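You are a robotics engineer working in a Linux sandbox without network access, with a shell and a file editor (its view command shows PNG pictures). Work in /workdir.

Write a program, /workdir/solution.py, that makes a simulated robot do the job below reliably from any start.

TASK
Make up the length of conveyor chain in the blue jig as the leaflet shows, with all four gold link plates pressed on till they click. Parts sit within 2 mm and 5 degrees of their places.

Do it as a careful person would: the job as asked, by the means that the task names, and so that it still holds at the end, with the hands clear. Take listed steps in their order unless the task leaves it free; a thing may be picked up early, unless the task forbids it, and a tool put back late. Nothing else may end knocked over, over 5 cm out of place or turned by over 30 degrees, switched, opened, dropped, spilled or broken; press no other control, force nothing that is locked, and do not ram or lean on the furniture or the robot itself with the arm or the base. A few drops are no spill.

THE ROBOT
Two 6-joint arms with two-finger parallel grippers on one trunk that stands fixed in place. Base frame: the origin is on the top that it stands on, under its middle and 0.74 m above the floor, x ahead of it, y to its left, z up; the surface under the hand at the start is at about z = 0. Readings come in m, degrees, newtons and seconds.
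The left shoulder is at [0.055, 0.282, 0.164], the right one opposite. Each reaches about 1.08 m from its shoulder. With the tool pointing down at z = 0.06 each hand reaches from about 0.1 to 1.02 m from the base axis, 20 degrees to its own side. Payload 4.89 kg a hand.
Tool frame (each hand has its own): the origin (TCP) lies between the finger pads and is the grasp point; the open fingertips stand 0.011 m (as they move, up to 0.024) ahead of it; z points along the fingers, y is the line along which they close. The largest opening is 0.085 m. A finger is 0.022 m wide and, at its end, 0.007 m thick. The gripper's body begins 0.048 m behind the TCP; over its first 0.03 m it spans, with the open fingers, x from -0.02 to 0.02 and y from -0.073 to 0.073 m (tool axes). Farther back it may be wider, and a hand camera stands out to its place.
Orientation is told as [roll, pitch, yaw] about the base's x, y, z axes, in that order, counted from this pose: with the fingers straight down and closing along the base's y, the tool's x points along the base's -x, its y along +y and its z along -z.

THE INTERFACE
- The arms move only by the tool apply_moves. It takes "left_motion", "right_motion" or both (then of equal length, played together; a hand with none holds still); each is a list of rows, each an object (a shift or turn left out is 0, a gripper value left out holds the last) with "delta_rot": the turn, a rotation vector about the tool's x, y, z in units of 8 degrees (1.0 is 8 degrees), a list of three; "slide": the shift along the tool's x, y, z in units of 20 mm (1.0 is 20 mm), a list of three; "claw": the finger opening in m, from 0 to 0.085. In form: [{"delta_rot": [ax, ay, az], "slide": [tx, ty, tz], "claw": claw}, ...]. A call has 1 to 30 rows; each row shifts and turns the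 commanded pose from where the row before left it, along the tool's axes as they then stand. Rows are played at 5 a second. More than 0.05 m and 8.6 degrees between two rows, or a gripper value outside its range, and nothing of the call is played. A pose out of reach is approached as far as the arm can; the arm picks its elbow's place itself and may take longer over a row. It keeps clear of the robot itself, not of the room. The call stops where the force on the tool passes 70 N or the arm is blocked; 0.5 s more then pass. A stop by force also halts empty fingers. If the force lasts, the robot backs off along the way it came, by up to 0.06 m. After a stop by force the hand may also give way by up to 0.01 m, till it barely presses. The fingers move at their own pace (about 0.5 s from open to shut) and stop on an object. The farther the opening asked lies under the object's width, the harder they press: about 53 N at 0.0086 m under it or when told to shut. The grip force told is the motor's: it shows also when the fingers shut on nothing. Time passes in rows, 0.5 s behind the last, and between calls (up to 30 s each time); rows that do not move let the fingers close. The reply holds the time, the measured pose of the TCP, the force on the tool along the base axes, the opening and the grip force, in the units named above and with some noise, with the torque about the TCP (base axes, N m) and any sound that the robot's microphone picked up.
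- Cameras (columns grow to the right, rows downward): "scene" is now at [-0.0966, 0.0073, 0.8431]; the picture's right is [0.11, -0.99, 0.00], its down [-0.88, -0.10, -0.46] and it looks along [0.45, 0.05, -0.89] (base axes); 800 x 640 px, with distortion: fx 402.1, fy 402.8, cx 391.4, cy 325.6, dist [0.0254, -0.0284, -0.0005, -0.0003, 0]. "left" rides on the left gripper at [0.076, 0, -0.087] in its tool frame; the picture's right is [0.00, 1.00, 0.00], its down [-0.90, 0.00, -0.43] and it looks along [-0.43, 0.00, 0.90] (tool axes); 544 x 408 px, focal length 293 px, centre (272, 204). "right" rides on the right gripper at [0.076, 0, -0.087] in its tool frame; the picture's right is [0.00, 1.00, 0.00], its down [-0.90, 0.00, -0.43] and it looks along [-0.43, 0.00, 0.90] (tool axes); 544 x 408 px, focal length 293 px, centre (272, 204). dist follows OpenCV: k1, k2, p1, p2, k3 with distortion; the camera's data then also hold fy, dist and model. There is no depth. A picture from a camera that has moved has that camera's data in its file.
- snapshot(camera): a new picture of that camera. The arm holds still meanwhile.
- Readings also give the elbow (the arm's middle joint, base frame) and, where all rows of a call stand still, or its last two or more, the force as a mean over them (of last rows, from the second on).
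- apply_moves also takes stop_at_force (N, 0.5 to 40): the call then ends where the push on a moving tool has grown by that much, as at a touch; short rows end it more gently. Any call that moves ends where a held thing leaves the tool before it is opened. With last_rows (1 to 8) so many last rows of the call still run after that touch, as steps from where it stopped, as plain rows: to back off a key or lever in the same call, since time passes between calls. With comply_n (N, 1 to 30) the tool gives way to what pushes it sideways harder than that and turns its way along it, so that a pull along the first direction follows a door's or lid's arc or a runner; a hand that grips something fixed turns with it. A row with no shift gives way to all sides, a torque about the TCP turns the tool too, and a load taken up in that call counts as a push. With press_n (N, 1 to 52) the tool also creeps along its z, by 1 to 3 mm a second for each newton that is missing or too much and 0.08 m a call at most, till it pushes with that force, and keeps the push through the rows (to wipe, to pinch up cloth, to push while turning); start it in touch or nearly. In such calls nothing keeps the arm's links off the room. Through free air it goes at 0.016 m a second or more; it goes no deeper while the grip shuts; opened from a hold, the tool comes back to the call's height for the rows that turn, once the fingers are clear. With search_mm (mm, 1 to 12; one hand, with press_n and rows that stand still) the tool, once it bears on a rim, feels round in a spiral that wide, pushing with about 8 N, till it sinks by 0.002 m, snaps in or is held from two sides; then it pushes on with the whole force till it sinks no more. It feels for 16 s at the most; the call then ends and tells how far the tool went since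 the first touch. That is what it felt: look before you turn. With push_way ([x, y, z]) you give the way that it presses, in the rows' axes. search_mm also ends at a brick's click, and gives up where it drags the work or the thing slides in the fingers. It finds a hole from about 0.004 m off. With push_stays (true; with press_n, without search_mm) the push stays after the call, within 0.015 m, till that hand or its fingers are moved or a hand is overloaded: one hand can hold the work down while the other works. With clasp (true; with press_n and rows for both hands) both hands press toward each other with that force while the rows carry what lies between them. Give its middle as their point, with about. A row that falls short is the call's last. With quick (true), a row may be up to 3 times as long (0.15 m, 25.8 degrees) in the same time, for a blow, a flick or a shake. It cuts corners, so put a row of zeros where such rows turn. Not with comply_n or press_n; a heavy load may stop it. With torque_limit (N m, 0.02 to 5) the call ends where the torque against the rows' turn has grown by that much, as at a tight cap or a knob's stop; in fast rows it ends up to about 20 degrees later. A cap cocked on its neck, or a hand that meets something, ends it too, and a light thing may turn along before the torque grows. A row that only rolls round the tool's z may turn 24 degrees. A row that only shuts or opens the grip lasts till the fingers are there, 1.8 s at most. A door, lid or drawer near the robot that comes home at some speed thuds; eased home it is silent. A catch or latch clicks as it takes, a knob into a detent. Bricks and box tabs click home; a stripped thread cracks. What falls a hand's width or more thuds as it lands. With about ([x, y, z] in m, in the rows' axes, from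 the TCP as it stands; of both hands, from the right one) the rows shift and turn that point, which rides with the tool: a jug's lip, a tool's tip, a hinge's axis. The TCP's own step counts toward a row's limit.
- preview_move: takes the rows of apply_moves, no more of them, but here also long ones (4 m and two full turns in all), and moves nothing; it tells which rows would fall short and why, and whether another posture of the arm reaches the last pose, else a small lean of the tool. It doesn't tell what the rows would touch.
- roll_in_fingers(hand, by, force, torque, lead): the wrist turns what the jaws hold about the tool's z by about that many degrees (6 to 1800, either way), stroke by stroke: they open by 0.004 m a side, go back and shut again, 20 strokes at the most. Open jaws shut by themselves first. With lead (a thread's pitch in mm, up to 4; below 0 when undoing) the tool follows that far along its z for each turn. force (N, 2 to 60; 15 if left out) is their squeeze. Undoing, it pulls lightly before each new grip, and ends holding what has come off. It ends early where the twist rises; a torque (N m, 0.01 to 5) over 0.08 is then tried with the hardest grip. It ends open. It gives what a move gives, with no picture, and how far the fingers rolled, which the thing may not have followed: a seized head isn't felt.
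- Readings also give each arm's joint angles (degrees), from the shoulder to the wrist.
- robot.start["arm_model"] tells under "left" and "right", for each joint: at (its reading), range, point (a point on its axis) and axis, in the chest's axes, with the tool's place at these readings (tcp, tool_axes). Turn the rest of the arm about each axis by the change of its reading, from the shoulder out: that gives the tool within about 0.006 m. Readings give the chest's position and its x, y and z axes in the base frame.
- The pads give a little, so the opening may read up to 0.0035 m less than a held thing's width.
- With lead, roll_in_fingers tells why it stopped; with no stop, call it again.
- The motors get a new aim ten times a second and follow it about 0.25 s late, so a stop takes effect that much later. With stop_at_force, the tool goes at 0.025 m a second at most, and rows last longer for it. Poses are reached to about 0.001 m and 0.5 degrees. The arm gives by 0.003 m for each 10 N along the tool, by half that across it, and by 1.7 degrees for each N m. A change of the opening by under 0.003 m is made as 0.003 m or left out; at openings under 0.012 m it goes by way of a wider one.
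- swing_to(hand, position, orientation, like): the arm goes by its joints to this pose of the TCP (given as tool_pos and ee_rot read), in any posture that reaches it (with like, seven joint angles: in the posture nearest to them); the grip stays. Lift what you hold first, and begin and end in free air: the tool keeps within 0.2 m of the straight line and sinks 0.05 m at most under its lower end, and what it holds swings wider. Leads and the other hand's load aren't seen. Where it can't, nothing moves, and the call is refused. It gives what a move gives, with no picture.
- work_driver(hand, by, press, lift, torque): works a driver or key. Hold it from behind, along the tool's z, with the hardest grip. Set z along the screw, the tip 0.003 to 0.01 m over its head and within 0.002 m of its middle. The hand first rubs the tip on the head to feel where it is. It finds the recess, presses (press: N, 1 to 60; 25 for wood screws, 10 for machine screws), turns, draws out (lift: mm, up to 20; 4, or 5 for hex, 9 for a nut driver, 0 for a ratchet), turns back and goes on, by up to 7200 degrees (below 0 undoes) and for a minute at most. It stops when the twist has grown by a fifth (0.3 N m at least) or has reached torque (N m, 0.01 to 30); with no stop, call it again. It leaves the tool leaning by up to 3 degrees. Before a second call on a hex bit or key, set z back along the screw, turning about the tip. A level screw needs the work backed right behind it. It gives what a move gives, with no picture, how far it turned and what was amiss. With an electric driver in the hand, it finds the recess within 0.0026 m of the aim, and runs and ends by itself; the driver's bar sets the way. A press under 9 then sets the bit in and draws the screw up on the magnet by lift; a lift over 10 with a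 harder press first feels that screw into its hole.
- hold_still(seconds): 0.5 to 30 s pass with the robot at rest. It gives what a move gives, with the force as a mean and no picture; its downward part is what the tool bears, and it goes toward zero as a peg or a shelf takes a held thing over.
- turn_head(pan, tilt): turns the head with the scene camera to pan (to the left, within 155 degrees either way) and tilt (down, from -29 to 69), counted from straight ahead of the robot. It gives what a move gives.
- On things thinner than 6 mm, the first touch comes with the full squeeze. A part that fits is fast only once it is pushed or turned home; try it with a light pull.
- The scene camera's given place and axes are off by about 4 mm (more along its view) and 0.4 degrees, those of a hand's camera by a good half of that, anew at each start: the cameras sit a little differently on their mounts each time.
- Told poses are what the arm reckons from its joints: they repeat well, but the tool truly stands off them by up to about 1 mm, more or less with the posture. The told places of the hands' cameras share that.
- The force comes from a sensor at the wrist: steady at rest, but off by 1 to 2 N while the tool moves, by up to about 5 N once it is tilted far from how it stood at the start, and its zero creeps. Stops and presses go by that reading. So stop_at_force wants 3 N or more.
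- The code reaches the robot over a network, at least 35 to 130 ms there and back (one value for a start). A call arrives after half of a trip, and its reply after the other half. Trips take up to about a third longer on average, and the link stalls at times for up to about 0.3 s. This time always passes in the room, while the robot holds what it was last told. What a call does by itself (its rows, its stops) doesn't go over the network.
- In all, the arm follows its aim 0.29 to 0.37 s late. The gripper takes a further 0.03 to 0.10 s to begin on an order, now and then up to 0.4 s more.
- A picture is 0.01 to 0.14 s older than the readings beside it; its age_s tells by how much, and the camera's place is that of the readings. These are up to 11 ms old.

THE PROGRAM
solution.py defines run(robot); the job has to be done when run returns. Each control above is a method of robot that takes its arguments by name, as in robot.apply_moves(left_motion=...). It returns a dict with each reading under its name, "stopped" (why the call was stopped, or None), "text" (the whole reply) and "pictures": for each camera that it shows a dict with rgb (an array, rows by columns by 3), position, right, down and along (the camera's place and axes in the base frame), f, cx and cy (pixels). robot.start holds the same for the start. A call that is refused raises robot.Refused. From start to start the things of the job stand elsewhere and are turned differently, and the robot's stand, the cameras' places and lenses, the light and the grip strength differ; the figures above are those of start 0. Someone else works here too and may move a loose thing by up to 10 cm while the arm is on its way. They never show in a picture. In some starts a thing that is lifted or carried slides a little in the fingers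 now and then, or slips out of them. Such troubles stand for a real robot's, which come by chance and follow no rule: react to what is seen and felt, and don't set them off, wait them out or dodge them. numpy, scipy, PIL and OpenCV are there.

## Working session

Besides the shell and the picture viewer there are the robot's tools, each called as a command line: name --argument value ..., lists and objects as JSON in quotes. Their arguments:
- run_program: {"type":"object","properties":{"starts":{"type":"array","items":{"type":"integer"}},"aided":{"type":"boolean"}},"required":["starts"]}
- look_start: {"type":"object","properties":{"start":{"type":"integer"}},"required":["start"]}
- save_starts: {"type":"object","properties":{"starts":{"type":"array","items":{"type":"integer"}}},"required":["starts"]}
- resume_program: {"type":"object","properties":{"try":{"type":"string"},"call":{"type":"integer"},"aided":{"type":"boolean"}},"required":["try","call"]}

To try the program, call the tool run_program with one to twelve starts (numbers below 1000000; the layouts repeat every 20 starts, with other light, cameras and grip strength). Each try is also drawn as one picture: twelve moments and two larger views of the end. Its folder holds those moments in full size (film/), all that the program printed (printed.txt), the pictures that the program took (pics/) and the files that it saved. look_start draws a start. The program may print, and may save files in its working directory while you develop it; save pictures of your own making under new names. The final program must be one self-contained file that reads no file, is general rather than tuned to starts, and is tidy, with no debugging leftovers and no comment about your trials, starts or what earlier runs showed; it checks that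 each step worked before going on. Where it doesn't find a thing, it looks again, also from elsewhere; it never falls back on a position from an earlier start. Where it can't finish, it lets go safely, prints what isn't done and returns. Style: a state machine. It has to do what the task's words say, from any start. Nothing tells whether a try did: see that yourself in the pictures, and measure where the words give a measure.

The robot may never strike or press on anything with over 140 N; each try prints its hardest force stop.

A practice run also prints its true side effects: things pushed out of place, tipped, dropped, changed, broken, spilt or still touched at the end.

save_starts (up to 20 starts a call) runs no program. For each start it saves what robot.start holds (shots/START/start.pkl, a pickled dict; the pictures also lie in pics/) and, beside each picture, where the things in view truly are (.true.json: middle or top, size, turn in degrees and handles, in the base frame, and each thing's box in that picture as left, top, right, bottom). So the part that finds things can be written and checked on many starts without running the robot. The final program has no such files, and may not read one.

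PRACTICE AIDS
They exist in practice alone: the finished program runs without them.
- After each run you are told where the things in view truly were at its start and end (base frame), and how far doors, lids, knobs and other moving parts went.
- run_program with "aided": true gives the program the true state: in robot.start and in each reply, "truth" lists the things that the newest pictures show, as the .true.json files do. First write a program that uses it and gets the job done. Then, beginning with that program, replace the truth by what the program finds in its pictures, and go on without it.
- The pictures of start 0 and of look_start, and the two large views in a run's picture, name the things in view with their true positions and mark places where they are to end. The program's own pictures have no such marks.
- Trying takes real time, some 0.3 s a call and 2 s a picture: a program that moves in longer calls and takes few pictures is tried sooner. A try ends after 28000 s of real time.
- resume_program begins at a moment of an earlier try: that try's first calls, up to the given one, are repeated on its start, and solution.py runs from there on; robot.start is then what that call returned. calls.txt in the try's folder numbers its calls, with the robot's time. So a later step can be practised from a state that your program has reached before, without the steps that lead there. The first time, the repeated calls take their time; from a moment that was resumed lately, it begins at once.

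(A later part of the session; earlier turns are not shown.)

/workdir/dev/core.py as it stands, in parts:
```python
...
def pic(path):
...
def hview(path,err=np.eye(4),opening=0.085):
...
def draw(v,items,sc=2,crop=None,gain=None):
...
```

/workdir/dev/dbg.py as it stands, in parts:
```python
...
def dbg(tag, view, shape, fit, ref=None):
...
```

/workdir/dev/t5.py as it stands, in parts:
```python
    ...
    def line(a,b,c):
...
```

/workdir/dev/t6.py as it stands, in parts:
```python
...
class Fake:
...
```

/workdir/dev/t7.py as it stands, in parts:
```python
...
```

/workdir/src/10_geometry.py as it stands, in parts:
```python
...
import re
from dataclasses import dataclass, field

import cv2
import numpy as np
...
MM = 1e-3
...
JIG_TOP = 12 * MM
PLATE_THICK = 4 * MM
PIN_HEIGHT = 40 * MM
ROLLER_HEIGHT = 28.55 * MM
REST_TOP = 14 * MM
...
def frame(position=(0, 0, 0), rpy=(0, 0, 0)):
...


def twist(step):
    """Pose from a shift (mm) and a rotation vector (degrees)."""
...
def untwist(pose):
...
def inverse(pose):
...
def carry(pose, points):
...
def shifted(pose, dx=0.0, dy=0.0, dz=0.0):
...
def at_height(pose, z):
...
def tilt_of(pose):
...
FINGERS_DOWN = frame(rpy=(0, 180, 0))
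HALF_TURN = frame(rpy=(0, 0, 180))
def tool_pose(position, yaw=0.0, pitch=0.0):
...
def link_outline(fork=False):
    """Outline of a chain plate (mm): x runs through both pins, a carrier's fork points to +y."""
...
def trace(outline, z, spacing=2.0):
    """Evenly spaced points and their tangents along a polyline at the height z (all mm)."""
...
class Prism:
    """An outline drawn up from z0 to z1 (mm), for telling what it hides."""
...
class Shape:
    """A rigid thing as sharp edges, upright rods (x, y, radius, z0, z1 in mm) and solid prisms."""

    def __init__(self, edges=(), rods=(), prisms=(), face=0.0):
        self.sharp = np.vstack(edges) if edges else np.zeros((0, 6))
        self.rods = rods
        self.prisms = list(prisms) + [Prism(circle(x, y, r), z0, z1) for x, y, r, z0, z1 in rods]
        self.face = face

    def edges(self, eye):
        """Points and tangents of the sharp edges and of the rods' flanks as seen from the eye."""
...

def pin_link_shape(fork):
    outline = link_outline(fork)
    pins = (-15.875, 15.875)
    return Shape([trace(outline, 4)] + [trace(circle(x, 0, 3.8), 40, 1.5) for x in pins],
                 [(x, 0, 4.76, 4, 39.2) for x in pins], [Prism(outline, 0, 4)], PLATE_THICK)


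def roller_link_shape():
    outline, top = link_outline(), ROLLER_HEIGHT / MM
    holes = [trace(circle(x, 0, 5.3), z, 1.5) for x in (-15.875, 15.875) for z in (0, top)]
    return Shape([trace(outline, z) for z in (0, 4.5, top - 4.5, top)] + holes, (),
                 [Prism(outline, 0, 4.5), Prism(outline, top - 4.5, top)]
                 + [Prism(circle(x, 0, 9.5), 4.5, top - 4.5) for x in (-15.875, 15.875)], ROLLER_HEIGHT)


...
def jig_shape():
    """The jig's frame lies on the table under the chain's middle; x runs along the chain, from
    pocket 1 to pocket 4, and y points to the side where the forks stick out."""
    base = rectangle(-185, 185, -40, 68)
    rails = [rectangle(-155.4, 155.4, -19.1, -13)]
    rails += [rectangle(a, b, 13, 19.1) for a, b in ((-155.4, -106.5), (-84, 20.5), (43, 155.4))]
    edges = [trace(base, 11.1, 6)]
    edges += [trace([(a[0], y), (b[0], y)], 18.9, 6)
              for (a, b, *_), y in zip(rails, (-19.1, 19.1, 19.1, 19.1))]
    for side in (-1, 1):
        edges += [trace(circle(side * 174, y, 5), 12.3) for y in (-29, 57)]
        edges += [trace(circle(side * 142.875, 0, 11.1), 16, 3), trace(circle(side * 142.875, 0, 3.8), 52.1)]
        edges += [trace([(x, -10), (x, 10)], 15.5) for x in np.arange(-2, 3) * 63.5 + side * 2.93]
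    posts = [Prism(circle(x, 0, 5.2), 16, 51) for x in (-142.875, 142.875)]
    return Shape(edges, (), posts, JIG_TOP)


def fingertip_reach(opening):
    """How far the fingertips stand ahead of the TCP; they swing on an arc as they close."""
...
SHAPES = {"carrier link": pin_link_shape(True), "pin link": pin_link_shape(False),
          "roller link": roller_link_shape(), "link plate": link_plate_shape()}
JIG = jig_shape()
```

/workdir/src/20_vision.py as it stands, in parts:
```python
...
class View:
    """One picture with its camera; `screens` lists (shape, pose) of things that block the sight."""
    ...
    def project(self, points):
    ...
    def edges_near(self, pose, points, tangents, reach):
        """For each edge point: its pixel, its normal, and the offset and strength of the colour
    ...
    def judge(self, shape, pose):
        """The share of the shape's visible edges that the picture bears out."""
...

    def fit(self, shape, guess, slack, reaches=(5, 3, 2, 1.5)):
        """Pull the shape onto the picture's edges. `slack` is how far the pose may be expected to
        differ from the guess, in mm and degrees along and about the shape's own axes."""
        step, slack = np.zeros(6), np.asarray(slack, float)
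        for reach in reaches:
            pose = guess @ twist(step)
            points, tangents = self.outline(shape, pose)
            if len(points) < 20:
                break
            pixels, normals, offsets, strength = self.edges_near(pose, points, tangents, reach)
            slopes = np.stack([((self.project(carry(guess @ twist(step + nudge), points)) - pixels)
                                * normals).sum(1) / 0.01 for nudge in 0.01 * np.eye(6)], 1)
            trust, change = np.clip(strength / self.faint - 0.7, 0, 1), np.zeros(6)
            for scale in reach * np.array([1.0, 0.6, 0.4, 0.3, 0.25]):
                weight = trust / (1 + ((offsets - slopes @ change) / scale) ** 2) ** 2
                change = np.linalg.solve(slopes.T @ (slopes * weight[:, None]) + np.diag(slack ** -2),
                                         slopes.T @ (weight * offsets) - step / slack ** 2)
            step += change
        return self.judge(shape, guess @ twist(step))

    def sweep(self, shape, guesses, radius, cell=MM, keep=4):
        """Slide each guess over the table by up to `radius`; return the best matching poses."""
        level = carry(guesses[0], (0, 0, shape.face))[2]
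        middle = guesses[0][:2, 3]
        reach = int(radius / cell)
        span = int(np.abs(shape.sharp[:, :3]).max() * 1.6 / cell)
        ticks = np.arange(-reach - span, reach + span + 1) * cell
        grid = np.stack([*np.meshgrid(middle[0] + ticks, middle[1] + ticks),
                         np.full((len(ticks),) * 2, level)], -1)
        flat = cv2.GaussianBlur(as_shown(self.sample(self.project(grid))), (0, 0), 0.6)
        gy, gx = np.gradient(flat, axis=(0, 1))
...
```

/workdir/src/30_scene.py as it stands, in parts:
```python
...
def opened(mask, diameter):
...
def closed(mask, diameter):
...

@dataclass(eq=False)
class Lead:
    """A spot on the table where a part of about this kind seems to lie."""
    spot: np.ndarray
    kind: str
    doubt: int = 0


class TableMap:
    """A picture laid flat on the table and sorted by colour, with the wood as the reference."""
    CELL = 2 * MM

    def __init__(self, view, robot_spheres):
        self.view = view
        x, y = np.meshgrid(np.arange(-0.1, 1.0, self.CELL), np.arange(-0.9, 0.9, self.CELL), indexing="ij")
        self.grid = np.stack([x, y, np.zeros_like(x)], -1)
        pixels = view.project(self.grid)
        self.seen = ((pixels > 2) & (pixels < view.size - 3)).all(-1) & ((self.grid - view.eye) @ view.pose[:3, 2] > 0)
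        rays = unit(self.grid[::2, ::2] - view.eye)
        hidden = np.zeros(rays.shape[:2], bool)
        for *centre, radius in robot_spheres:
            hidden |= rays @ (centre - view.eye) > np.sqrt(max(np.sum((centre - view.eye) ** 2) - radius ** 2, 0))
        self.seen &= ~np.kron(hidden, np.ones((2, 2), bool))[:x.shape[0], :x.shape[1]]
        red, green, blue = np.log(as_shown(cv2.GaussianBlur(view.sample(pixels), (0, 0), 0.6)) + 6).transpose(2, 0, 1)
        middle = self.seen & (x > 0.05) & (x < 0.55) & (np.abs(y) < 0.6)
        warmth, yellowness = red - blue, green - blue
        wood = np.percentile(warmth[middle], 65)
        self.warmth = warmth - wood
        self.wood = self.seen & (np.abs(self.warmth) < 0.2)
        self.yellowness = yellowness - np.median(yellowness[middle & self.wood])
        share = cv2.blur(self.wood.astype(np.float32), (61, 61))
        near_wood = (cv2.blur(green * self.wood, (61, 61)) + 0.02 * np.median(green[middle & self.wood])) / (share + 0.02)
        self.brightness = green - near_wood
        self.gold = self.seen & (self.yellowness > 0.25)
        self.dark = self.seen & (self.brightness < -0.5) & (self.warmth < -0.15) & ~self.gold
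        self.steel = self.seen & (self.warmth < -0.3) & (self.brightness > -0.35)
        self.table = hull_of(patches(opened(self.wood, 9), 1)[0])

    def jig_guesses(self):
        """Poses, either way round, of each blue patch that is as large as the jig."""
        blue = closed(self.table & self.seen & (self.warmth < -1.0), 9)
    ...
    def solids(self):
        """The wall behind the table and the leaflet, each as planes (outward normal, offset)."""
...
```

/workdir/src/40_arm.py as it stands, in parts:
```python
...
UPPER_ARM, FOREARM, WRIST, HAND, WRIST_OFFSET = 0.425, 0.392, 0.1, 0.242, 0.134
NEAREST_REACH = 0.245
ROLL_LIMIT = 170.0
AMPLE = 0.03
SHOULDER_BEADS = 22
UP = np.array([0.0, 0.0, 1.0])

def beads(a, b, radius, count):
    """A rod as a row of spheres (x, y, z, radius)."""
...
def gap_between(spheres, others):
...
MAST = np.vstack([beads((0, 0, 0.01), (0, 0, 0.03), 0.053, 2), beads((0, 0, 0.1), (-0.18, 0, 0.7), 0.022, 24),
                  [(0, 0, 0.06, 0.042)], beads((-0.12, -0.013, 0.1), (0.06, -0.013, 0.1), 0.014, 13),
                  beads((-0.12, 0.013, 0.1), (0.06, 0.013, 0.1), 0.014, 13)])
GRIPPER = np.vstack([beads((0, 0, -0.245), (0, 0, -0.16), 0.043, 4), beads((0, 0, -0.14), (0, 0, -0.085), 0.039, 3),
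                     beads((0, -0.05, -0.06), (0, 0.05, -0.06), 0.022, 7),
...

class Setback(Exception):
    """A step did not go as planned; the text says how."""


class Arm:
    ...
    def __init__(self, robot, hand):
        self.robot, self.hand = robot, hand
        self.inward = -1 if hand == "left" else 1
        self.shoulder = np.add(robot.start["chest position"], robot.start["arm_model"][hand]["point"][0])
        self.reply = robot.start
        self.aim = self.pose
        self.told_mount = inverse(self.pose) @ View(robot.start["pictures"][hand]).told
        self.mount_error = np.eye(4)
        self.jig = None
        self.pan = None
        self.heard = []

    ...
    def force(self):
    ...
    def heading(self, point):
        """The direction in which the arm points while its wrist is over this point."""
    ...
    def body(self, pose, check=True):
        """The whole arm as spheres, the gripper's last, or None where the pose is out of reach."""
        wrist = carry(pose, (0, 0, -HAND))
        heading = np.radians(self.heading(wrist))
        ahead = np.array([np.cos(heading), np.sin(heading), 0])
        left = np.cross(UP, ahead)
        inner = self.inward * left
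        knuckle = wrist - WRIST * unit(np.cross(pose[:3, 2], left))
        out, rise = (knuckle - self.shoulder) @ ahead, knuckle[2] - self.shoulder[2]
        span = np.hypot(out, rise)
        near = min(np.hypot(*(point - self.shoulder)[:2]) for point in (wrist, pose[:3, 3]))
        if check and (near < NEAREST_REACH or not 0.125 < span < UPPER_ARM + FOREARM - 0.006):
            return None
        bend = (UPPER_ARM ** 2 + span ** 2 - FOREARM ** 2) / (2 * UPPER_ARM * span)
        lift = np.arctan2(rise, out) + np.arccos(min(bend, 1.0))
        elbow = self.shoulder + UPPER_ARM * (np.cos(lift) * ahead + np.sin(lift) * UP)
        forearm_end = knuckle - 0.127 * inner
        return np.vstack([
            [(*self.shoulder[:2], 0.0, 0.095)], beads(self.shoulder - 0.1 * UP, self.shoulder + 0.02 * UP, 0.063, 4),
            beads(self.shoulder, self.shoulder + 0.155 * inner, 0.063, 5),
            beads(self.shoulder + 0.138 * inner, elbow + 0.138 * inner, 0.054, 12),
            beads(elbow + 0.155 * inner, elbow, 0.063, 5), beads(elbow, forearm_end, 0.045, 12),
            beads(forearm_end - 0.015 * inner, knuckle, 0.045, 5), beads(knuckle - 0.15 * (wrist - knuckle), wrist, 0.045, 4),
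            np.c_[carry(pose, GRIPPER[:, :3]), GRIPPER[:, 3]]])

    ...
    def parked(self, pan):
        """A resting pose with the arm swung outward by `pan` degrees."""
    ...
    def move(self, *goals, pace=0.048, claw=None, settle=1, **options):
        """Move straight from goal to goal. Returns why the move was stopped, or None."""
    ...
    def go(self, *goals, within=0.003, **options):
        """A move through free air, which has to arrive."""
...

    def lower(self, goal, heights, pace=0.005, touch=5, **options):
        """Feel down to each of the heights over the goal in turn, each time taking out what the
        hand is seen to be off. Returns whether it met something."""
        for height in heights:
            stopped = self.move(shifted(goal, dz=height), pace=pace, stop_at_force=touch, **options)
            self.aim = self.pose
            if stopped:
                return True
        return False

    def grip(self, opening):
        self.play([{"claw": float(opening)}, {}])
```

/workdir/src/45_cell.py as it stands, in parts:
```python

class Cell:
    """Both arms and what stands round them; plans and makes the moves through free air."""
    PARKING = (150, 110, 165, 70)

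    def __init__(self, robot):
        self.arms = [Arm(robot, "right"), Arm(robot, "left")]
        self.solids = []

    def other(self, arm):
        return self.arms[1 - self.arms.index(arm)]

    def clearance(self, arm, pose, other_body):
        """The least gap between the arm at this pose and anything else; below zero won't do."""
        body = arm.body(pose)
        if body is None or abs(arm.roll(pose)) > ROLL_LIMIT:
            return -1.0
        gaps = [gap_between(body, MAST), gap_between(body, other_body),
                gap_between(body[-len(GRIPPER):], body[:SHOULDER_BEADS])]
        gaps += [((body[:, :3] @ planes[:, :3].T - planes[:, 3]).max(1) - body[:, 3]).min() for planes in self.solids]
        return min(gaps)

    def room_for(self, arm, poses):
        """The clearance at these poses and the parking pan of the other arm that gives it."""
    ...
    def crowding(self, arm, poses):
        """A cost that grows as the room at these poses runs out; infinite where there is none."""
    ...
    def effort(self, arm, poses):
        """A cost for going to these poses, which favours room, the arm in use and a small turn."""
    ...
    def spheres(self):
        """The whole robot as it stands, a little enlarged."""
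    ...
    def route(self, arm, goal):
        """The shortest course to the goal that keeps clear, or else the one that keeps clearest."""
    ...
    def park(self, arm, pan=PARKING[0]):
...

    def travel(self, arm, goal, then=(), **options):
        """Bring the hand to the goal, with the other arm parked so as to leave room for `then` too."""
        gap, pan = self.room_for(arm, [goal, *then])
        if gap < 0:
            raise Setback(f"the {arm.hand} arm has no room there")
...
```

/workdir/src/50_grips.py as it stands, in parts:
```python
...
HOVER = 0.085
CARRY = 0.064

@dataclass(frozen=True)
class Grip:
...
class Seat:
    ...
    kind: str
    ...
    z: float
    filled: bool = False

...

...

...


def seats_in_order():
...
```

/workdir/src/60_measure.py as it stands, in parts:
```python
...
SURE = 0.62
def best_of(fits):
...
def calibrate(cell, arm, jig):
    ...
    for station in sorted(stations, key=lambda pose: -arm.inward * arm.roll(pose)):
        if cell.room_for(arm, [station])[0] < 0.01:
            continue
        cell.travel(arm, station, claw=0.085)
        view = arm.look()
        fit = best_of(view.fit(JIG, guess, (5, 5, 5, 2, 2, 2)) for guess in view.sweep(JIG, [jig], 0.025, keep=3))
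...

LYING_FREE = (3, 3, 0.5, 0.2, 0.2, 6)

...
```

```bash
cd /workdir; python - <<'E'
s=open('src/40_arm.py').read()
s=s.replace("NEAREST_REACH = 0.245","NEAREST_REACH = 0.255").replace("SHOULDER_BEADS = 22","SHOULDER_BEADS = 23")
s=s.replace("[(*self.shoulder[:2], 0.0, 0.095)], beads(","[(*self.shoulder[:2], 0.0, 0.095), (*self.shoulder[:2], 0.04, 0.088)],\n            beads(")
a=s.index('GRIPPER = '); b=s.index('class Setback')
s=s[:a]+'''FINGERS = np.vstack([beads((0, -0.025, -0.02), (0, 0.025, -0.02), 0.018, 3),
                     beads((0, -0.018, 0.01), (0, 0.018, 0.01), 0.014, 3)])
GRIPPER = np.vstack([beads((0, 0, -0.245), (0, 0, -0.16), 0.043, 4), beads((0, 0, -0.14), (0, 0, -0.085), 0.039, 3),
                     beads((0, -0.05, -0.06), (0, 0.05, -0.06), 0.022, 7), [(-0.04, 0, -0.1, 0.02)],
                     beads((0.08, 0, -0.097), (0.05, 0, -0.11), 0.02, 2), FINGERS])


'''+s[b:]
a=s.index('    def lower('); b=s.index('    def grip(')
s=s[:a]+'''    def lower(self, goal, heights, pace=0.005, touch=5):
        """Feel down to each of the heights over the goal in turn; returns whether it met something.
        The motors aim in steps of 1 mm and half a degree, so errors are taken out in such steps."""
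        for height in heights:
            if self.move(shifted(goal, dz=height), pace=pace, stop_at_force=touch):
                if "left the tool" in self.reply["stopped"]:
                    raise Setback("it slipped out of the fingers")
                return True
            here = frame(self.aim[:3, 3])
            error = untwist(inverse(here) @ self.pose @ inverse(self.aim) @ here) / AIM_STEP
            self.aim = here @ twist(np.trunc(error + 0.38 * np.sign(error)) * AIM_STEP) @ inverse(here) @ self.aim
        return False

    def can_follow(self, poses):
        """Ask the robot whether the hand can pass through these poses."""
        steps = [untwist(inverse(a) @ b) for a, b in zip([self.aim, *poses], poses)]
        rows = [{"slide": (step[:3] / 20).tolist(), "delta_rot": (step[3:] / 8).tolist()} for step in steps]
        return "fall short" not in self.robot.preview_move(**{f"{self.hand}_motion": rows})["text"]

'''+s[b:]
s=s.replace("UP = np.array","AIM_STEP = np.array([1, 1, 1, 0.5, 0.5, 0.5])\nUP = np.array")
s=s.replace('''            self.aim = self.pose
            if stopped or distance > 0.025:
                break
            stopped = self.move(goals[-1])
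        raise Setback(stopped or f"the {self.hand} arm fell short")''','''            self.aim = self.pose
            if stopped or distance > 0.025:
                break
            stopped = self.move(goals[-1])
        raise Setback(stopped or f"the {self.hand} arm fell short")''')
open('src/40_arm.py','w').write(s)

s=open('src/45_cell.py').read()
s=s.replace("gap_between(body, other_body),\n","gap_between(body, other_body) - ARM_MARGIN,\n")
s=s.replace("    PARKING = (150, 110, 165, 70)\n","    PARKING = (150, 165, 110)\n")
s=s.replace("\n\nclass Cell:","\nARM_MARGIN = 0.022\n\n\nclass Cell:")
a=s.index('    def travel(')
s=s[:a]+'''    def park_both(self):
        for arm in sorted(self.arms, key=lambda arm: arm.pan is not None):
            self.park(arm)

    def travel(self, arm, goal, then=(), **options):
        """Bring the hand to the goal, with the other arm parked so as to leave room for `then` too.
        Returns False, with this arm unmoved, where there is no room."""
        gap, pan = self.room_for(arm, [goal, *then])
        if gap < 0:
            return False
        self.park(self.other(arm), pan)
        poses = self.route(arm, goal)
        if not arm.can_follow([*poses[::-len(poses) // 20][::-1], *then]):
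            return False
        arm.pan = None
        arm.go(*poses, **options)
        return True
'''
open('src/45_cell.py','w').write(s)

s=open('src/20_vision.py').read()
a=s.index('    def fit('); b=s.index('    def sweep(')
s=s[:a]+'''    def fit(self, shape, guess, slack, about=None, reaches=(5, 3, 2, 1.5)):
        """Pull the shape onto the picture's edges. `slack` is how far the pose may be expected to
        differ from the guess, in mm and degrees along and about the axes of the frame `about`,
        which are the base's axes at the guess unless given."""
        about = frame(guess[:3, 3]) if about is None else about
        local = inverse(about) @ guess
        step, slack = np.zeros(6), np.asarray(slack, float)
        for reach in reaches:
            pose = about @ twist(step) @ local
            points, tangents = self.outline(shape, pose)
            if len(points) < 20:
                break
            pixels, normals, offsets, strength = self.edges_near(pose, points, tangents, reach)
            slopes = np.stack([((self.project(carry(about @ twist(step + nudge) @ local, points)) - pixels)
                                * normals).sum(1) / 0.01 for nudge in 0.01 * np.eye(6)], 1)
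            trust, change = np.clip(strength / self.faint - 0.7, 0, 1), np.zeros(6)
            for scale in reach * np.array([1.0, 0.6, 0.4, 0.3, 0.25]):
                weight = trust / (1 + ((offsets - slopes @ change) / scale) ** 2) ** 2
                change = np.linalg.solve(slopes.T @ (slopes * weight[:, None]) + np.diag(slack ** -2),
                                         slopes.T @ (weight * offsets) - step / slack ** 2)
            step += change
        return self.judge(shape, about @ twist(step) @ local)

'''+s[b:]
s=s.replace("level = carry(guesses[0], (0, 0, shape.face))[2]","level = np.median(carry(guesses[0], shape.sharp[:, :3])[:, 2])")
open('src/20_vision.py','w').write(s)

s=open('src/10_geometry.py').read()
s=s.replace("prisms=(), face=0.0):","prisms=()):").replace("        self.face = face\n","")
s=s.replace("[Prism(outline, 0, 4)], PLATE_THICK)","[Prism(outline, 0, 4)])").replace(" for x in (-15.875, 15.875)], ROLLER_HEIGHT)"," for x in (-15.875, 15.875)])").replace("posts, JIG_TOP)","posts)")
s=s.replace('''def pin_link_shape(fork):
    outline = link_outline(fork)
    pins = (-15.875, 15.875)
    return Shape([trace(outline, 4)] + [''','''def pin_link_shape(fork, faces=(4,)):
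    outline = link_outline(fork)
    pins = (-15.875, 15.875)
    return Shape([trace(outline, z) for z in faces] + [''')
s=s.replace('''JIG = jig_shape()''','''TUMBLED_SHAPES = {**SHAPES, "carrier link": pin_link_shape(True, (0, 4)), "pin link": pin_link_shape(False, (0, 4))}
JIG = jig_shape()''')
open('src/10_geometry.py','w').write(s)

s=open('src/30_scene.py').read()
s+='''
    def clutter(self, but):
        """Whatever lies on the table, but for the thing at the given spot, as spheres."""
        spots = self.grid[::5, ::5][(self.table & self.seen & opened(~self.wood, 3))[::5, ::5]]
        spots = spots[np.linalg.norm(spots[:, :2] - but, axis=1) > 0.06]
        return np.c_[spots[:, :2], np.tile([0.03, 0.018], (len(spots), 1))]

    def free_spots(self, but):
        """A few spots well inside the table with bare wood all round, the roomiest first."""
        bare = self.table & (closed(self.wood, 5) | self.seen & (np.linalg.norm(self.grid[..., :2] - but, axis=2) < 0.05))
        room = cv2.distanceTransform(bare.astype(np.uint8), cv2.DIST_L2, 3) * self.CELL
        room *= (self.grid[..., 0] > 0.15) & (self.grid[..., 0] < 0.55) & (np.abs(self.grid[..., 1]) < 0.5)
        spots = []
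        while room.max() > 0.06 and len(spots) < 8:
            spots.append(self.grid[np.unravel_index(room.argmax(), room.shape)][:2])
            room *= np.linalg.norm(self.grid[..., :2] - spots[-1], axis=2) > 0.12
        return spots
'''
open('src/30_scene.py','w').write(s)

s=open('src/50_grips.py').read()
a=s.index('@dataclass(frozen=True)'); b=s.index('@dataclass(eq=False)')
s=s[:a]+'''@dataclass(eq=False)
class Grip:
    """A way to hold a part: the tool's pose in the part's frame, and the width between the pads."""
    hold: np.ndarray
    width: float
    cost: float

    def lowest(self, part):
        """The height of the fingertips' lowest corner while they close on the part."""
        corners = [(x, side * (self.width / 2 + 0.012), fingertip_reach(self.width))
                   for x in (-0.011, 0.011) for side in (-1, 1)]
        return carry(part @ self.hold, corners)[:, 2].min()


def grips(turn, width, point, depth, leans=(0,), cost=0.0):
    """Grips (all mm) that close across the part or, with turn 90, along it; the part's `point` lies
    `depth` behind the fingertips, and the tool leans about the closing line."""
    back = frame((0, 0, depth * MM - fingertip_reach(width * MM)))
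    return [Grip(frame(np.multiply(point, MM), (0, lean, turn)) @ tool_pose((0, 0, 0), flip) @ back, width * MM,
                 cost + abs(lean) / 30) for lean in leans for flip in (0, 180)]


LEANS = (-20, 20, -35, 35)
BY_THE_PINS = grips(90, 41.3, (0, 0, 30), 10) + grips(90, 41.3, (0, 0, 30), 10, LEANS, 2)
PLACING_GRIPS = {"carrier link": BY_THE_PINS, "pin link": BY_THE_PINS,
                 "roller link": grips(0, 23, (0, 0, 26), 24) + grips(0, 23, (0, 0, 26), 8, LEANS, 2),
                 "link plate": grips(0, 23, (0, 0, 2), 1.7)}
ALL_ROUND, FROM_THE_PINS = range(-180, 180, 8), range(-112, 113, 8)
TURNING_PIN_LINKS = (grips(90, 41.3, (0, 0, 20), 5, FROM_THE_PINS) + grips(90, 41.3, (0, 0, 20), -1, FROM_THE_PINS)
                     + grips(90, 56.75, (0, 0, 2), 4, ALL_ROUND)
                     + grips(0, 9.5, (15.875, 0, 26), 6, FROM_THE_PINS) + grips(0, 9.5, (-15.875, 0, 26), 6, FROM_THE_PINS))
TURNING_GRIPS = {"carrier link": TURNING_PIN_LINKS, "pin link": TURNING_PIN_LINKS, "link plate": [],
                 "roller link": grips(90, 56.75, (0, 0, 26.3), 4, ALL_ROUND) + grips(90, 56.75, (0, 0, 2.25), 4, ALL_ROUND)}


def resting(kind, up):
    """The pose in which a part rests on a level top when this direction of its own points up."""
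    pose = np.eye(4)
    pose[:3, :3] = Rotation.align_vectors([UP], [up])[0].as_matrix()
    points = carry(pose, TUMBLED_SHAPES[kind].sharp[:, :3])
    return shifted(pose, *-(points.min(0) + points.max(0))[:2] / 2, -points[:, 2].min())


ON_ITS_SIDE = (0, 0.977, -0.215)
TUMBLES = {"carrier link": [ON_ITS_SIDE, (0.974, -0.073, -0.215), (-0.974, -0.073, -0.215), (0, -0.55, -0.835), (0, 0, -1)],
           "pin link": [ON_ITS_SIDE, (0, 0, -1)], "roller link": [(0, 1, 0)], "link plate": []}


'''+s[b:]
open('src/50_grips.py','w').write(s)

s=open('src/60_measure.py').read()
s=s.replace('''        if cell.room_for(arm, [station])[0] < 0.01:
            continue
        cell.travel(arm, station, claw=0.085)
''','''        if not cell.travel(arm, station, claw=0.085):
            continue
''')
a=s.index('LYING_FREE = ')
s=s[:a]+'''LYING_FLAT = (3, 3, 0.5, 0.2, 0.2, 6)
LYING_ANYHOW = (3, 3, 3, 8, 8, 8)


def shape_of(kind, pose):
    return (SHAPES if tilt_of(pose) < 20 else TUMBLED_SHAPES)[kind]


def find_resting(view, kind, spot, radius, levels, ups, slack):
    """Fits of a part that rests near the spot, on one of the levels, with one of its sides up."""
    fits = []
    for level, up in product(levels, ups):
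        rest = resting(kind, up)
        shape = shape_of(kind, rest)
        half_turn_alike = kind != "carrier link" and (kind == "roller link" or abs(up[2]) == 1)
        guesses = [frame((*spot, level), (0, 0, turn)) @ rest for turn in range(0, 180 if half_turn_alike else 360, 8)]
        for guess in view.sweep(shape, guesses, radius):
            nearer = view.sweep(shape, [guess], 0.006, keep=1)[0]
            fits.append(view.fit(shape, nearer, slack))
    return fits


def find_in_hand(view, kind, grip, held):
    """How a part sits in the fingers; it may have slid or swung between the pads."""
    pads = view.tool @ frame((0, 0, fingertip_reach(grip.width) - 0.008))
    shape, slack = SHAPES[kind], (2, 0.5, 2, 0.5, 4, 2)
    fit = view.fit(shape, view.tool @ held, slack, pads)
    if fit.score < 0.7:
        slides = [pads @ twist((dx, 0, dz, 0, swing, 0)) @ inverse(pads) @ view.tool @ held
                  for dx, dz, swing in product((-6, -3, 0, 3, 6), (-3, 0, 3, 6, 9), (-16, -8, 0, 8, 16))]
        rough = sorted((view.fit(shape, guess, slack, pads, (4,)) for guess in slides), key=lambda fit: -fit.score)
        fit = best_of([fit] + [view.fit(shape, guess.pose, slack, pads) for guess in rough[:6]])
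    return fit
'''
open('src/60_measure.py','w').write(s)
s=open('src/10_geometry.py').read()
s=s.replace("from dataclasses import dataclass, field\n","from dataclasses import dataclass\nfrom itertools import product\n")
open('src/10_geometry.py','w').write(s)
E
cat > src/65_plans.py <<'E'

# ---------------------------------------------------------------------------------- planning a pick

LOOK_OVER = 0.06
SWING_HEIGHT = 0.14


@dataclass(eq=False)
class Plan:
    """Which arm takes a part by which grip; `landing` is where it is set down, if not in the jig."""
    cost: float
    arm: Arm
    grip: Grip
    landing: np.ndarray = None


def over(grasp):
    """The pose from which a part is looked at for the last time and the fingers go down."""
    return at_height(grasp, max(HOVER, grasp[2, 3] + (LOOK_OVER if tilt_of(grasp) < 160 else 0.035)))


def placing_plans(cell, seat, part):
    """Ways to take an upright part straight to its seat."""
    plans = []
    for grip, arm in product(PLACING_GRIPS[seat.kind], cell.arms):
        grasp = part @ grip.hold
        plans.append(Plan(grip.cost + cell.effort(arm, [over(grasp), grasp, shifted(grasp, dz=CARRY)])
                          + min(cell.crowding(arm, [pose @ grip.hold]) for pose in seat.poses(arm.jig)), arm, grip))
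    return sorted((plan for plan in plans if plan.cost < np.inf), key=lambda plan: plan.cost)


def turning_plans(cell, table, kind, part, floor):
    """Ways to stand a tumbled part up: leaning one way to take it and the other way to set it down.
    Where one swing won't do, it is laid on its side first, or just brought out into the open."""
    clutter, spots = table.clutter(part[:2, 3]), table.free_spots(part[:2, 3])
    rests = [(0, resting(kind, UP))] + [(0, resting(kind, -UP))] * (kind == "roller link")
    rests += [(20 if part[2, :3] @ up > 0.8 else 10, resting(kind, up)) for up in TUMBLES[kind][:1]]
    rests += [(20, resting(kind, part[2, :3]))]

    def headroom(arm, pose):
        body = arm.body(pose, check=False)[SHOULDER_BEADS:-len(FINGERS)]
        return min((body[:, 2] - body[:, 3]).min() - floor, gap_between(body, clutter))

    swings = []
    for grip, (rank, rest) in product(TURNING_GRIPS[kind], rests):
        leans = 180 - tilt_of(part @ grip.hold), 180 - tilt_of(rest @ grip.hold)
        lowest = min(grip.lowest(part) - floor, grip.lowest(rest))
        if max(leans) < 68 and lowest > 0.0005:
            swings.append((rank + max(leans) / 20 + 0.5 * (grip.width > 0.05), grip, rest))
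    for cost, grip, rest in sorted(swings, key=lambda swing: swing[0]):
        grasp = part @ grip.hold
        for arm in cell.arms:
            if headroom(arm, grasp) < 0.004 or cell.crowding(arm, [over(grasp), grasp]) > 2:
                continue
            landings = [frame((*spot, arm.jig[2, 3]), (0, 0, turn)) @ rest for spot in spots for turn in range(0, 360, 45)]
            landings.sort(key=lambda pose: np.linalg.norm(untwist(inverse(grasp) @ pose @ grip.hold) * (1, 1, 1, 3, 3, 3)))
            for landing in landings:
                tool = landing @ grip.hold
                if headroom(arm, tool) > 0.004 and cell.crowding(arm, [tool, at_height(tool, SWING_HEIGHT)]) < 0.2:
                    yield Plan(cost, arm, grip, landing)
                    break
E
cat > src/70_job.py <<'E'

# ---------------------------------------------------------------------------------- the job

SETBACKS_PER_PART = 12
MATERIAL = {"carrier link": "steel", "pin link": "steel", "roller link": "black", "link plate": "gold"}


class Job:
    """The state machine: each state is a method that returns the next state, or None at the end."""

    def __init__(self, robot):
        self.robot = robot
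        self.cell = Cell(robot)
        self.seats = seats_in_order()
        self.seat = self.seats[0]
        self.arm = self.cell.arms[0]
        self.jig = self.table = None
        self.leads, self.misses = [], []
        self.lead = self.part = self.plan = self.held = self.goal = self.lost_at = None

    def run(self):
        state = self.rise
        while state:
            if state.__name__ in ("locate", "survey"):  # DBG
                print(f"[{self.arm.reply['time']}] {state.__name__} {self.seat}")  # DBG
            try:
                state = state()
            except (Setback, self.robot.Refused) as trouble:
                print(f"{self.seat}: {trouble}")
                self.seat.setbacks += 1
                if state == self.give_up:
                    break
                state = self.recover if self.seat.setbacks < SETBACKS_PER_PART else self.give_up
        missing = [str(seat) for seat in self.seats if not seat.filled]
        print("Not done: " + ", ".join(missing) if missing else "The chain is made up, with all four plates clicked on.")

    # helpers

    @property
    def floor(self):
        """The table's height as the arm in use reckons it."""
        return self.arm.jig[2, 3]

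    @property
    def play(self):
        """The opening that lets the fingers pass the part."""
        return self.plan.grip.width + (0.008 if self.plan.landing is None else 0.016)

    def holding(self):
        return self.held is not None and self.arm.squeeze > 10 and self.arm.opening > 0.004

    def look(self):
        return self.arm.look([(SHAPES[seat.kind], seat.pose(self.arm.jig)) for seat in self.seats if seat.filled])

    def view_from_above(self, spot, height, ahead=0.025, avoid=None):
        """Bring whichever hand has room over the spot, and take a picture."""
        options = [(arm, tool_pose((*spot, height), arm.heading(spot) + turn) @ frame((-ahead, 0, 0)))
                   for arm in self.cell.arms for turn in range(-135, 136, 45)]
        if avoid is not None:
            options = [(arm, pose) for arm, pose in options if pose[:3, 0] @ avoid[:3, 0] < 0.5]
        for arm, pose in sorted(options, key=lambda option: self.cell.effort(option[0], [option[1]]))[:6]:
            if self.cell.travel(arm, pose, claw=0.085):
                self.arm = arm
                return self.look()
        raise Setback("no hand has room to look there")

    def miss(self, why):
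        self.misses.append(self.lead)
        return Setback(why)

    # getting ready

    def rise(self):
        for arm in self.cell.arms:
            arm.go(at_height(arm.aim, max(arm.aim[2, 3], 0.34)), within=0.008)
        self.robot.turn_head(pan=0, tilt=66)
        return self.survey

    def survey(self):
        self.cell.park_both()
        view = View(self.robot.snapshot(camera="scene")["pictures"]["scene"])
        self.table = TableMap(view, self.cell.spheres())
        self.cell.solids = self.table.solids()
        if self.jig is None:
            fit = best_of(view.fit(JIG, guess, (10, 10, 0.5, 0.2, 0.2, 3)) for guess in self.table.jig_guesses())
            if fit.score < SURE:
                raise Setback("the jig is not to be seen")
            self.jig = fit.pose
        self.leads = self.table.leads(self.jig)
        print([(l.kind[:3], *np.round(l.spot * 1000).astype(int).tolist(), l.doubt) for l in self.leads])  # DBG
        return self.calibrate

    def calibrate(self):
        for self.arm in self.cell.arms[::-1]:
            if self.arm.jig is None:
                calibrate(self.cell, self.arm, self.jig)
        return self.choose

    # one part after the other

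    def choose(self):
        self.seat = next((seat for seat in self.seats if not seat.filled), self.seats[-1])
        if self.seat.filled:
            return self.finish
        kind, home = self.seat.kind, self.seat.pose(self.jig)[:2, 3]

        def doubt(lead):
            missed = sum(np.linalg.norm(miss.spot - lead.spot) < 0.03 for miss in self.misses)
            return lead.doubt + (lead.kind != kind) + missed + np.linalg.norm(lead.spot - home)

        leads = [lead for lead in self.leads if MATERIAL[lead.kind] == MATERIAL[kind]]
        if not leads:
            raise Setback("no such part is to be seen")
        self.lead = min(leads, key=doubt)
        return self.locate

    def locate(self):
        kind, spot = self.seat.kind, self.lead.spot
        view = self.view_from_above(spot, 0.11)
        levels = [self.floor + level for level in ((REST_TOP, 0) if kind == "link plate" else (0,))]
        fit = best_of(find_resting(view, kind, spot, 0.035, levels, [UP], LYING_FLAT))
        dbg("locate", view, SHAPES[kind], fit)  # DBG
        if fit.score < 0.72:
            fit = best_of([fit, *find_resting(view, kind, spot, 0.035, [self.floor], TUMBLES[kind], (3, 3, 1, 2, 2, 6))])
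            dbg("tumbled", view, shape_of(kind, fit.pose), fit)  # DBG
        if fit.score < SURE:
            raise self.miss("it does not lie where it seemed to")
        if kind == "pin link" and any(view.fit(shape_of("carrier link", fit.pose), fit.pose @ turn, LYING_FLAT).score > SURE + 0.1
                                      for turn in (np.eye(4), HALF_TURN)):
            raise self.miss("that is a carrier link")
        self.part = fit.pose
        return self.approach

    def approach(self):
        kind = self.seat.kind
        if tilt_of(self.part) < 30:
            plans = placing_plans(self.cell, self.seat, self.part)
        else:
            plans = turning_plans(self.cell, self.table, kind, self.part, self.floor)
        for self.plan in islice(plans, 6):
            grasp = self.part @ self.plan.grip.hold
            if self.cell.travel(self.plan.arm, over(grasp), [grasp], claw=0.085):
                self.arm = self.plan.arm
                break
        else:
            raise self.miss("no hand has room to take it")
        print(f"  grip {self.plan.cost:.1f}", self.arm.hand, self.plan.grip.width, round(180 - tilt_of(grasp)), None if self.plan.landing is None else (self.plan.landing[:3, 3], round(tilt_of(self.plan.landing)), round(180 - tilt_of(self.plan.landing @ self.plan.grip.hold))))  # DBG
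        view, shape = self.look(), shape_of(kind, self.part)
        slack = LYING_FLAT if tilt_of(self.part) < 1.5 else (3, 3, 1, 2, 2, 4)
        fit = best_of(view.fit(shape, guess, slack) for guess in [self.part, *view.sweep(shape, [self.part], 0.006, keep=2)])
        dbg("approach", view, shape, fit, self.part)  # DBG
        if fit.score < SURE - 0.07:
            raise self.miss("it is no longer where it was")
        self.part = fit.pose
        return self.pick

    def pick(self):
        arm, grip = self.arm, self.plan.grip
        grasp = self.part @ grip.hold
        arm.grip(self.play)
        start = arm.aim[2, 3] - grasp[2, 3]
        if arm.lower(grasp, (start - 0.008, start - 0.016, 0.004)):
            raise self.miss("the fingers met something on the way down")
        if self.seat.kind == "link plate":
            arm.lower(grasp, [-0.004], pace=0.001, touch=4)
        else:
            arm.lower(grasp, [0], pace=0.002)
        arm.grip(0)
        print("  gripped", arm.opening, arm.squeeze, untwist(inverse(grasp) @ arm.pose))  # DBG
        if abs(arm.opening + 0.001 - grip.width) > 0.004:
            raise self.miss("the fingers did not get hold of it")
        self.held = inverse(grip.hold)
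        self.leads.remove(self.lead)
        if self.plan.landing is not None:
            arm.go(at_height(arm.aim, SWING_HEIGHT), pace=0.02)
            return self.set_down
        arm.go(shifted(arm.aim, dz=max(CARRY - self.part[2, 3], 0.02)), pace=0.02)
        return self.bring

    def set_down(self):
        arm, landing = self.arm, self.plan.landing
        tool = landing @ inverse(self.held)
        if not self.cell.travel(arm, at_height(tool, SWING_HEIGHT), [tool]):
            raise Setback("there is no room to set it down")
        arm.go(shifted(tool, dz=0.03))
        arm.lower(tool, [0.006]) or arm.lower(tool, [-0.012], pace=0.002, touch=4)
        print("  landed", untwist(inverse(tool) @ arm.pose), arm.force)  # DBG
        self.held = None
        arm.grip(self.play)
        arm.go(at_height(arm.aim, 0.12), pace=0.02)
        self.lead = Lead(landing[:2, 3], self.seat.kind)
        self.leads.append(self.lead)
        return self.locate

    def bring(self):
        arm, seat = self.arm, self.seat
        for self.goal in sorted(seat.poses(arm.jig), key=lambda pose: self.cell.effort(arm, [pose @ inverse(self.held)])):
            home = self.goal @ inverse(self.held)
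            if self.cell.travel(arm, shifted(home, dz=CARRY - seat.z), [home]):
                return self.align
        raise Setback("the hand has no room over the jig")

    def align(self):
        view = self.arm.look()
        fit = find_in_hand(view, self.seat.kind, self.plan.grip, self.held)
        dbg("held", view, SHAPES[self.seat.kind], fit, view.tool @ self.held)  # DBG
        if fit.score < 0.5:
            raise Setback("it is not to be made out in the fingers")
        self.held = inverse(view.tool) @ fit.pose
        return self.insert

    def insert(self):
        arm, seat = self.arm, self.seat
        home = self.goal @ inverse(self.held)
        pocket = MATERIAL[seat.kind] == "steel"
        mouth, near_enough = (0.007, 0.002) if pocket else (JIG_TOP + PIN_HEIGHT - seat.z, 0.004)
        arm.heard.clear()
        arm.go(shifted(home, dz=CARRY - seat.z))
        if arm.lower(home, (mouth + 0.009, mouth + 0.006, mouth + 0.003)):
            raise Setback("it met something on the way down")
        off = untwist(inverse(self.goal) @ arm.pose @ self.held)  # DBG
        arm.lower(home, [-0.002], pace=0.002, touch=10)
        print("  mouth", off[[0, 1, 3, 4, 5]], "down", untwist(inverse(self.goal) @ arm.pose @ self.held)[:3], arm.force)  # DBG
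        if arm.pose[2, 3] - home[2, 3] > near_enough:
            arm.play([{}, {}], press_n=8, search_mm=2.5, push_way=(-home[2, :3]).tolist())
            print("  search", untwist(inverse(self.goal) @ arm.pose @ self.held), arm.force)  # DBG
        if arm.pose[2, 3] - home[2, 3] > near_enough or not self.holding():
            raise Setback("it did not go in")
        self.held = None
        self.leads = [lead for lead in self.leads if lead is not self.lead]
        arm.grip(self.play)
        return self.press if seat.kind == "link plate" and not arm.heard else self.check

    def press(self):
        """Push the plate home with the fingertips, which pass on either side of the pins."""
        arm = self.arm
        arm.go(shifted(arm.aim, dz=0.014))
        arm.grip(0.012)
        top = self.goal @ frame((0, 0, PLATE_THICK + fingertip_reach(0.012))) @ FINGERS_DOWN
        top = max((top, top @ HALF_TURN), key=lambda pose: pose[:3, 0] @ arm.aim[:3, 0])
        arm.lower(top, (0.009, 0.006, -0.004), pace=0.002)
        print("  touched", untwist(inverse(top) @ arm.pose), arm.force)  # DBG
        while not arm.heard and arm.force[2] < 54 and top[2, 3] - arm.aim[2, 3] < 0.028:
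            if arm.move(shifted(arm.aim, dz=-0.004), pace=0.002):
                break
        print("  pressed", arm.heard, untwist(inverse(top) @ arm.pose), arm.force, arm.opening, (arm.pose[2, 3] - arm.aim[2, 3]) / MM)  # DBG
        return self.check

    def check(self):
        arm, seat = self.arm, self.seat
        arm.go(at_height(arm.aim, HOVER + 0.012), pace=0.02)
        arm.grip(0.085)
        view = self.look()
        fit = view.fit(SHAPES[seat.kind], self.goal, (1, 1, 1, 1, 1, 2))
        dbg("placed", view, SHAPES[seat.kind], fit, self.goal)  # DBG
        off = np.abs(untwist(inverse(self.goal) @ fit.pose))
        if fit.score < 0.5 or off[:3].max() > 1.6 or off[3:].max() > 4:
            raise Setback("it does not sit right")
        if seat.kind == "link plate" and not arm.heard:
            raise Setback("it has not clicked")
        seat.filled = True
        return self.choose

    # troubles and endings

    def recover(self):
        arm = self.arm
        if self.holding():
            arm.go(shifted(arm.aim, dz=max(CARRY - (arm.aim @ self.held)[2, 3], 0)), pace=0.01)
            return self.bring if self.plan.landing is None else self.set_down
        if self.held is not None:
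            self.lost_at, self.held = arm.pose[:2, 3], None
            print("LOST at", arm.pose[:3, 3] / MM, arm.reply["time"])  # DBG
        if arm.aim[2, 3] < HOVER + 0.01:
            arm.grip(min(arm.opening + 0.008 * (arm.squeeze > 10), 0.085))
            arm.go(at_height(arm.aim, HOVER + 0.02), pace=0.02)
        return self.survey

    def give_up(self):
        return self.finish

    def finish(self):
        self.cell.park_both()
        return None


def run(robot):
    import contextlib  # DBG
    with open("log.txt", "w") as log, contextlib.redirect_stdout(log):  # DBG
        Job(robot).run()  # DBG
    print("".join(l[:110].rstrip() + "\n" for l in open("log.txt") if not l.startswith(("  ", "[", "calib")))[-700:]); return  # DBG
    Job(robot).run()
E
sed -i 's/from itertools import product/from itertools import islice, product/' src/10_geometry.py
sed -i 's/    filled: bool = False/    filled: bool = False\n    setbacks: int = 0/' src/50_grips.py
sed -i 's/SETBACKS_PER_PART = 12/SETBACKS_PER_PART = 5/' src/70_job.py
dev/build.sh dev/dbg.py; python dev/t7.py | head -4
cat > dev/t8.py <<'E'
from core import *
from t6 import Fake
import time
for k in TUMBLES:
    for up in [UP]+TUMBLES[k]: print(k,up,resting(k,up)[:3,3]*1000)
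v=hview('/workdir/runs/008_start3/pics/088_right.png')
t=time.time()
F=find_resting(v,'carrier link',np.array([.565,-.425]),0.035,[0],[UP]+TUMBLES['carrier link'],(3,3,1,2,2,6))
print(time.time()-t,[round(f.score,2) for f in F]); f=best_of(F); print(f.pose)
cv2.imwrite('/workdir/dev/a.png',draw(v,[(shape_of('carrier link',f.pose),f.pose)],3,200))
c=Cell(Fake(3))
for a in c.arms: a.jig=frame((.31,-.06,0),(0,0,-90)); a.aim=a.parked(150); a.pan=150
sv=View(pic(sorted(glob.glob('/workdir/runs/005_start3/pics/*_scene.png'))[1])); sph=np.vstack([MAST]+[a.body(a.parked(150)) for a in c.arms]); sph[:,3]+=0.01
m=TableMap(sv,sph); c.solids=m.solids()
print(m.free_spots(f.pose[:2,3]))
for kind,parts in (('carrier link',[f.pose]+[frame((.508,-.455,0),(0,0,y))@resting('carrier link',u) for u in TUMBLES['carrier link'] for y in (0,130)]),('roller link',[frame((.357,.274,0),(0,0,y))@resting('roller link',(0,1,0)) for y in (0,45,90,135)])):
  for P in parts:
    t=time.time(); p=next(turning_plans(c,m,kind,P,0),None)
    print(kind,round(tilt_of(P)),p and (round(p.cost,1),p.arm.hand,p.grip.width,round(180-tilt_of(P@p.grip.hold)),round(180-tilt_of(p.landing@p.grip.hold)),round(tilt_of(p.landing)),p.landing[:2,3],round(p.grip.lowest(P)*1000,1)),round(time.time()-t,1))
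E
python dev/t8.py
```

```text
1387 solution.py
0.42 (150, -130) 0:body r154 g20 | 90:body r148 g22 | 180:body r154 g20 | 0:arm r133 g15 | 90:body r135 g25 | 180:arm r133 g15
0.42 (150, -90) 0:body r173 g23 | 90:arm r131 g9 | 180:body r175 g25 | 0:body r150 g15 | 90:arm r127 g4 | 180:body r150 g15
0.42 (150, -50) 0:body r150 g17 | 90:body r141 g16 | 180:body r150 g17 | 270:arm r145 g17 | 0:arm r137 g19 | 90:arm r130 g20 | 180:arm r137 g19 | 270:arm r151 g20
0.42 (150, -10) 0:arm r179 g20 | 90:body r173 g24 | 180:arm r141 g20 | 270:body r173 g24 | 0:arm r185 g24 | 90:arm r159 g23 | 180:arm r145 g22 | 270:arm r159 g23
carrier link [0. 0. 1.] [ -0.01 -22.81   0.  ]
carrier link (0, 0.977, -0.215) [-0.01 18.59 13.05]
carrier link (0.974, -0.073, -0.215) [ 16.46 -23.15  28.5 ]
carrier link (-0.974, -0.073, -0.215) [-16.45 -23.09  28.5 ]
carrier link (0, -0.55, -0.835) [-0.01 11.7  35.45]
carrier link (0, 0, -1) [  0.01 -22.81  40.  ]
pin link [0. 0. 1.] [0. 0. 0.]
pin link (0, 0.977, -0.215) [ 0.   18.59 13.05]
pin link (0, 0, -1) [ 0.  0. 40.]
roller link [0. 0. 1.] [0. 0. 0.]
roller link (0, 1, 0) [ 0.   14.28 12.48]
link plate [0. 0. 1.] [ 0.  0. -4.]
2.646723508834839 [0.3, 0.23, 0.28, 0.2, 0.22, 0.2, 0.2, 0.34, 0.37, 0.23, 0.25, 0.27, 0.84, 0.84, 0.43, 0.26, 0.29, 0.28, 0.2, 0.22, 0.27, 0.23, 0.21, 0.23]
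[[-0.1  -0.69  0.71  0.56]
 [-0.19  0.72  0.67 -0.45]
 [-0.98 -0.07 -0.21  0.03]
 [ 0.    0.    0.    1.  ]]
[array([0.55, 0.43]), array([0.43, 0.47]), array([0.15, 0.18]), array([ 0.35, -0.5 ]), array([0.31, 0.48]), array([ 0.15, -0.14]), array([ 0.55, -0.33]), array([0.47, 0.34])]
carrier link 102 (np.float64(3.2), 'right', 0.0095, 38, 64, 0, array([ 0.56, -0.31]), np.float64(25.6)) 0.7
carrier link 102 (np.float64(3.2), 'right', 0.041299999999999996, 38, 64, 0, array([ 0.35, -0.52]), np.float64(2.7)) 0.3
carrier link 102 (np.float64(2.8), 'right', 0.041299999999999996, 46, 56, 0, array([ 0.55, -0.31]), np.float64(1.5)) 0.3
carrier link 102 (np.float64(2.7), 'left', 0.0095, 55, 48, 0, array([ 0.36, -0.48]), np.float64(24.7)) 0.3
carrier link 102 (np.float64(2.7), 'right', 0.0095, 55, 48, 0, array([ 0.55, -0.31]), np.float64(24.7)) 0.3
carrier link 102 (np.float64(2.7), 'right', 0.0095, 55, 48, 0, array([ 0.56, -0.34]), np.float64(24.7)) 0.3
carrier link 102 (np.float64(2.7), 'right', 0.0095, 55, 48, 0, array([ 0.56, -0.31]), np.float64(24.7)) 0.3
carrier link 147 (np.float64(13.4), 'right', 0.05675, 57, 54, 102, array([ 0.36, -0.5 ]), np.float64(22.4)) 0.3
carrier link 147 (np.float64(13.4), 'right', 0.05675, 57, 54, 102, array([ 0.35, -0.52]), np.float64(22.4)) 0.3
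carrier link 180 (np.float64(12.5), 'right', 0.05675, 40, 38, 102, array([ 0.35, -0.52]), np.float64(27.9)) 0.3
carrier link 180 (np.float64(12.5), 'right', 0.05675, 40, 38, 102, array([ 0.36, -0.5 ]), np.float64(27.9)) 0.3
roller link 90 (np.float64(3.3), 'left', 0.05675, 34, 56, 180, array([0.41, 0.34]), np.float64(3.0)) 0.3
roller link 90 (np.float64(3.5), 'right', 0.05675, 30, 60, 0, array([0.47, 0.34]), np.float64(3.5)) 0.7
roller link 90 (np.float64(3.1), 'right', 0.05675, 38, 52, 0, array([0.47, 0.34]), np.float64(2.6)) 0.3
roller link 90 (np.float64(3.3), 'right', 0.05675, 34, 56, 180, array([0.15, 0.18]), np.float64(3.0)) 0.3
```

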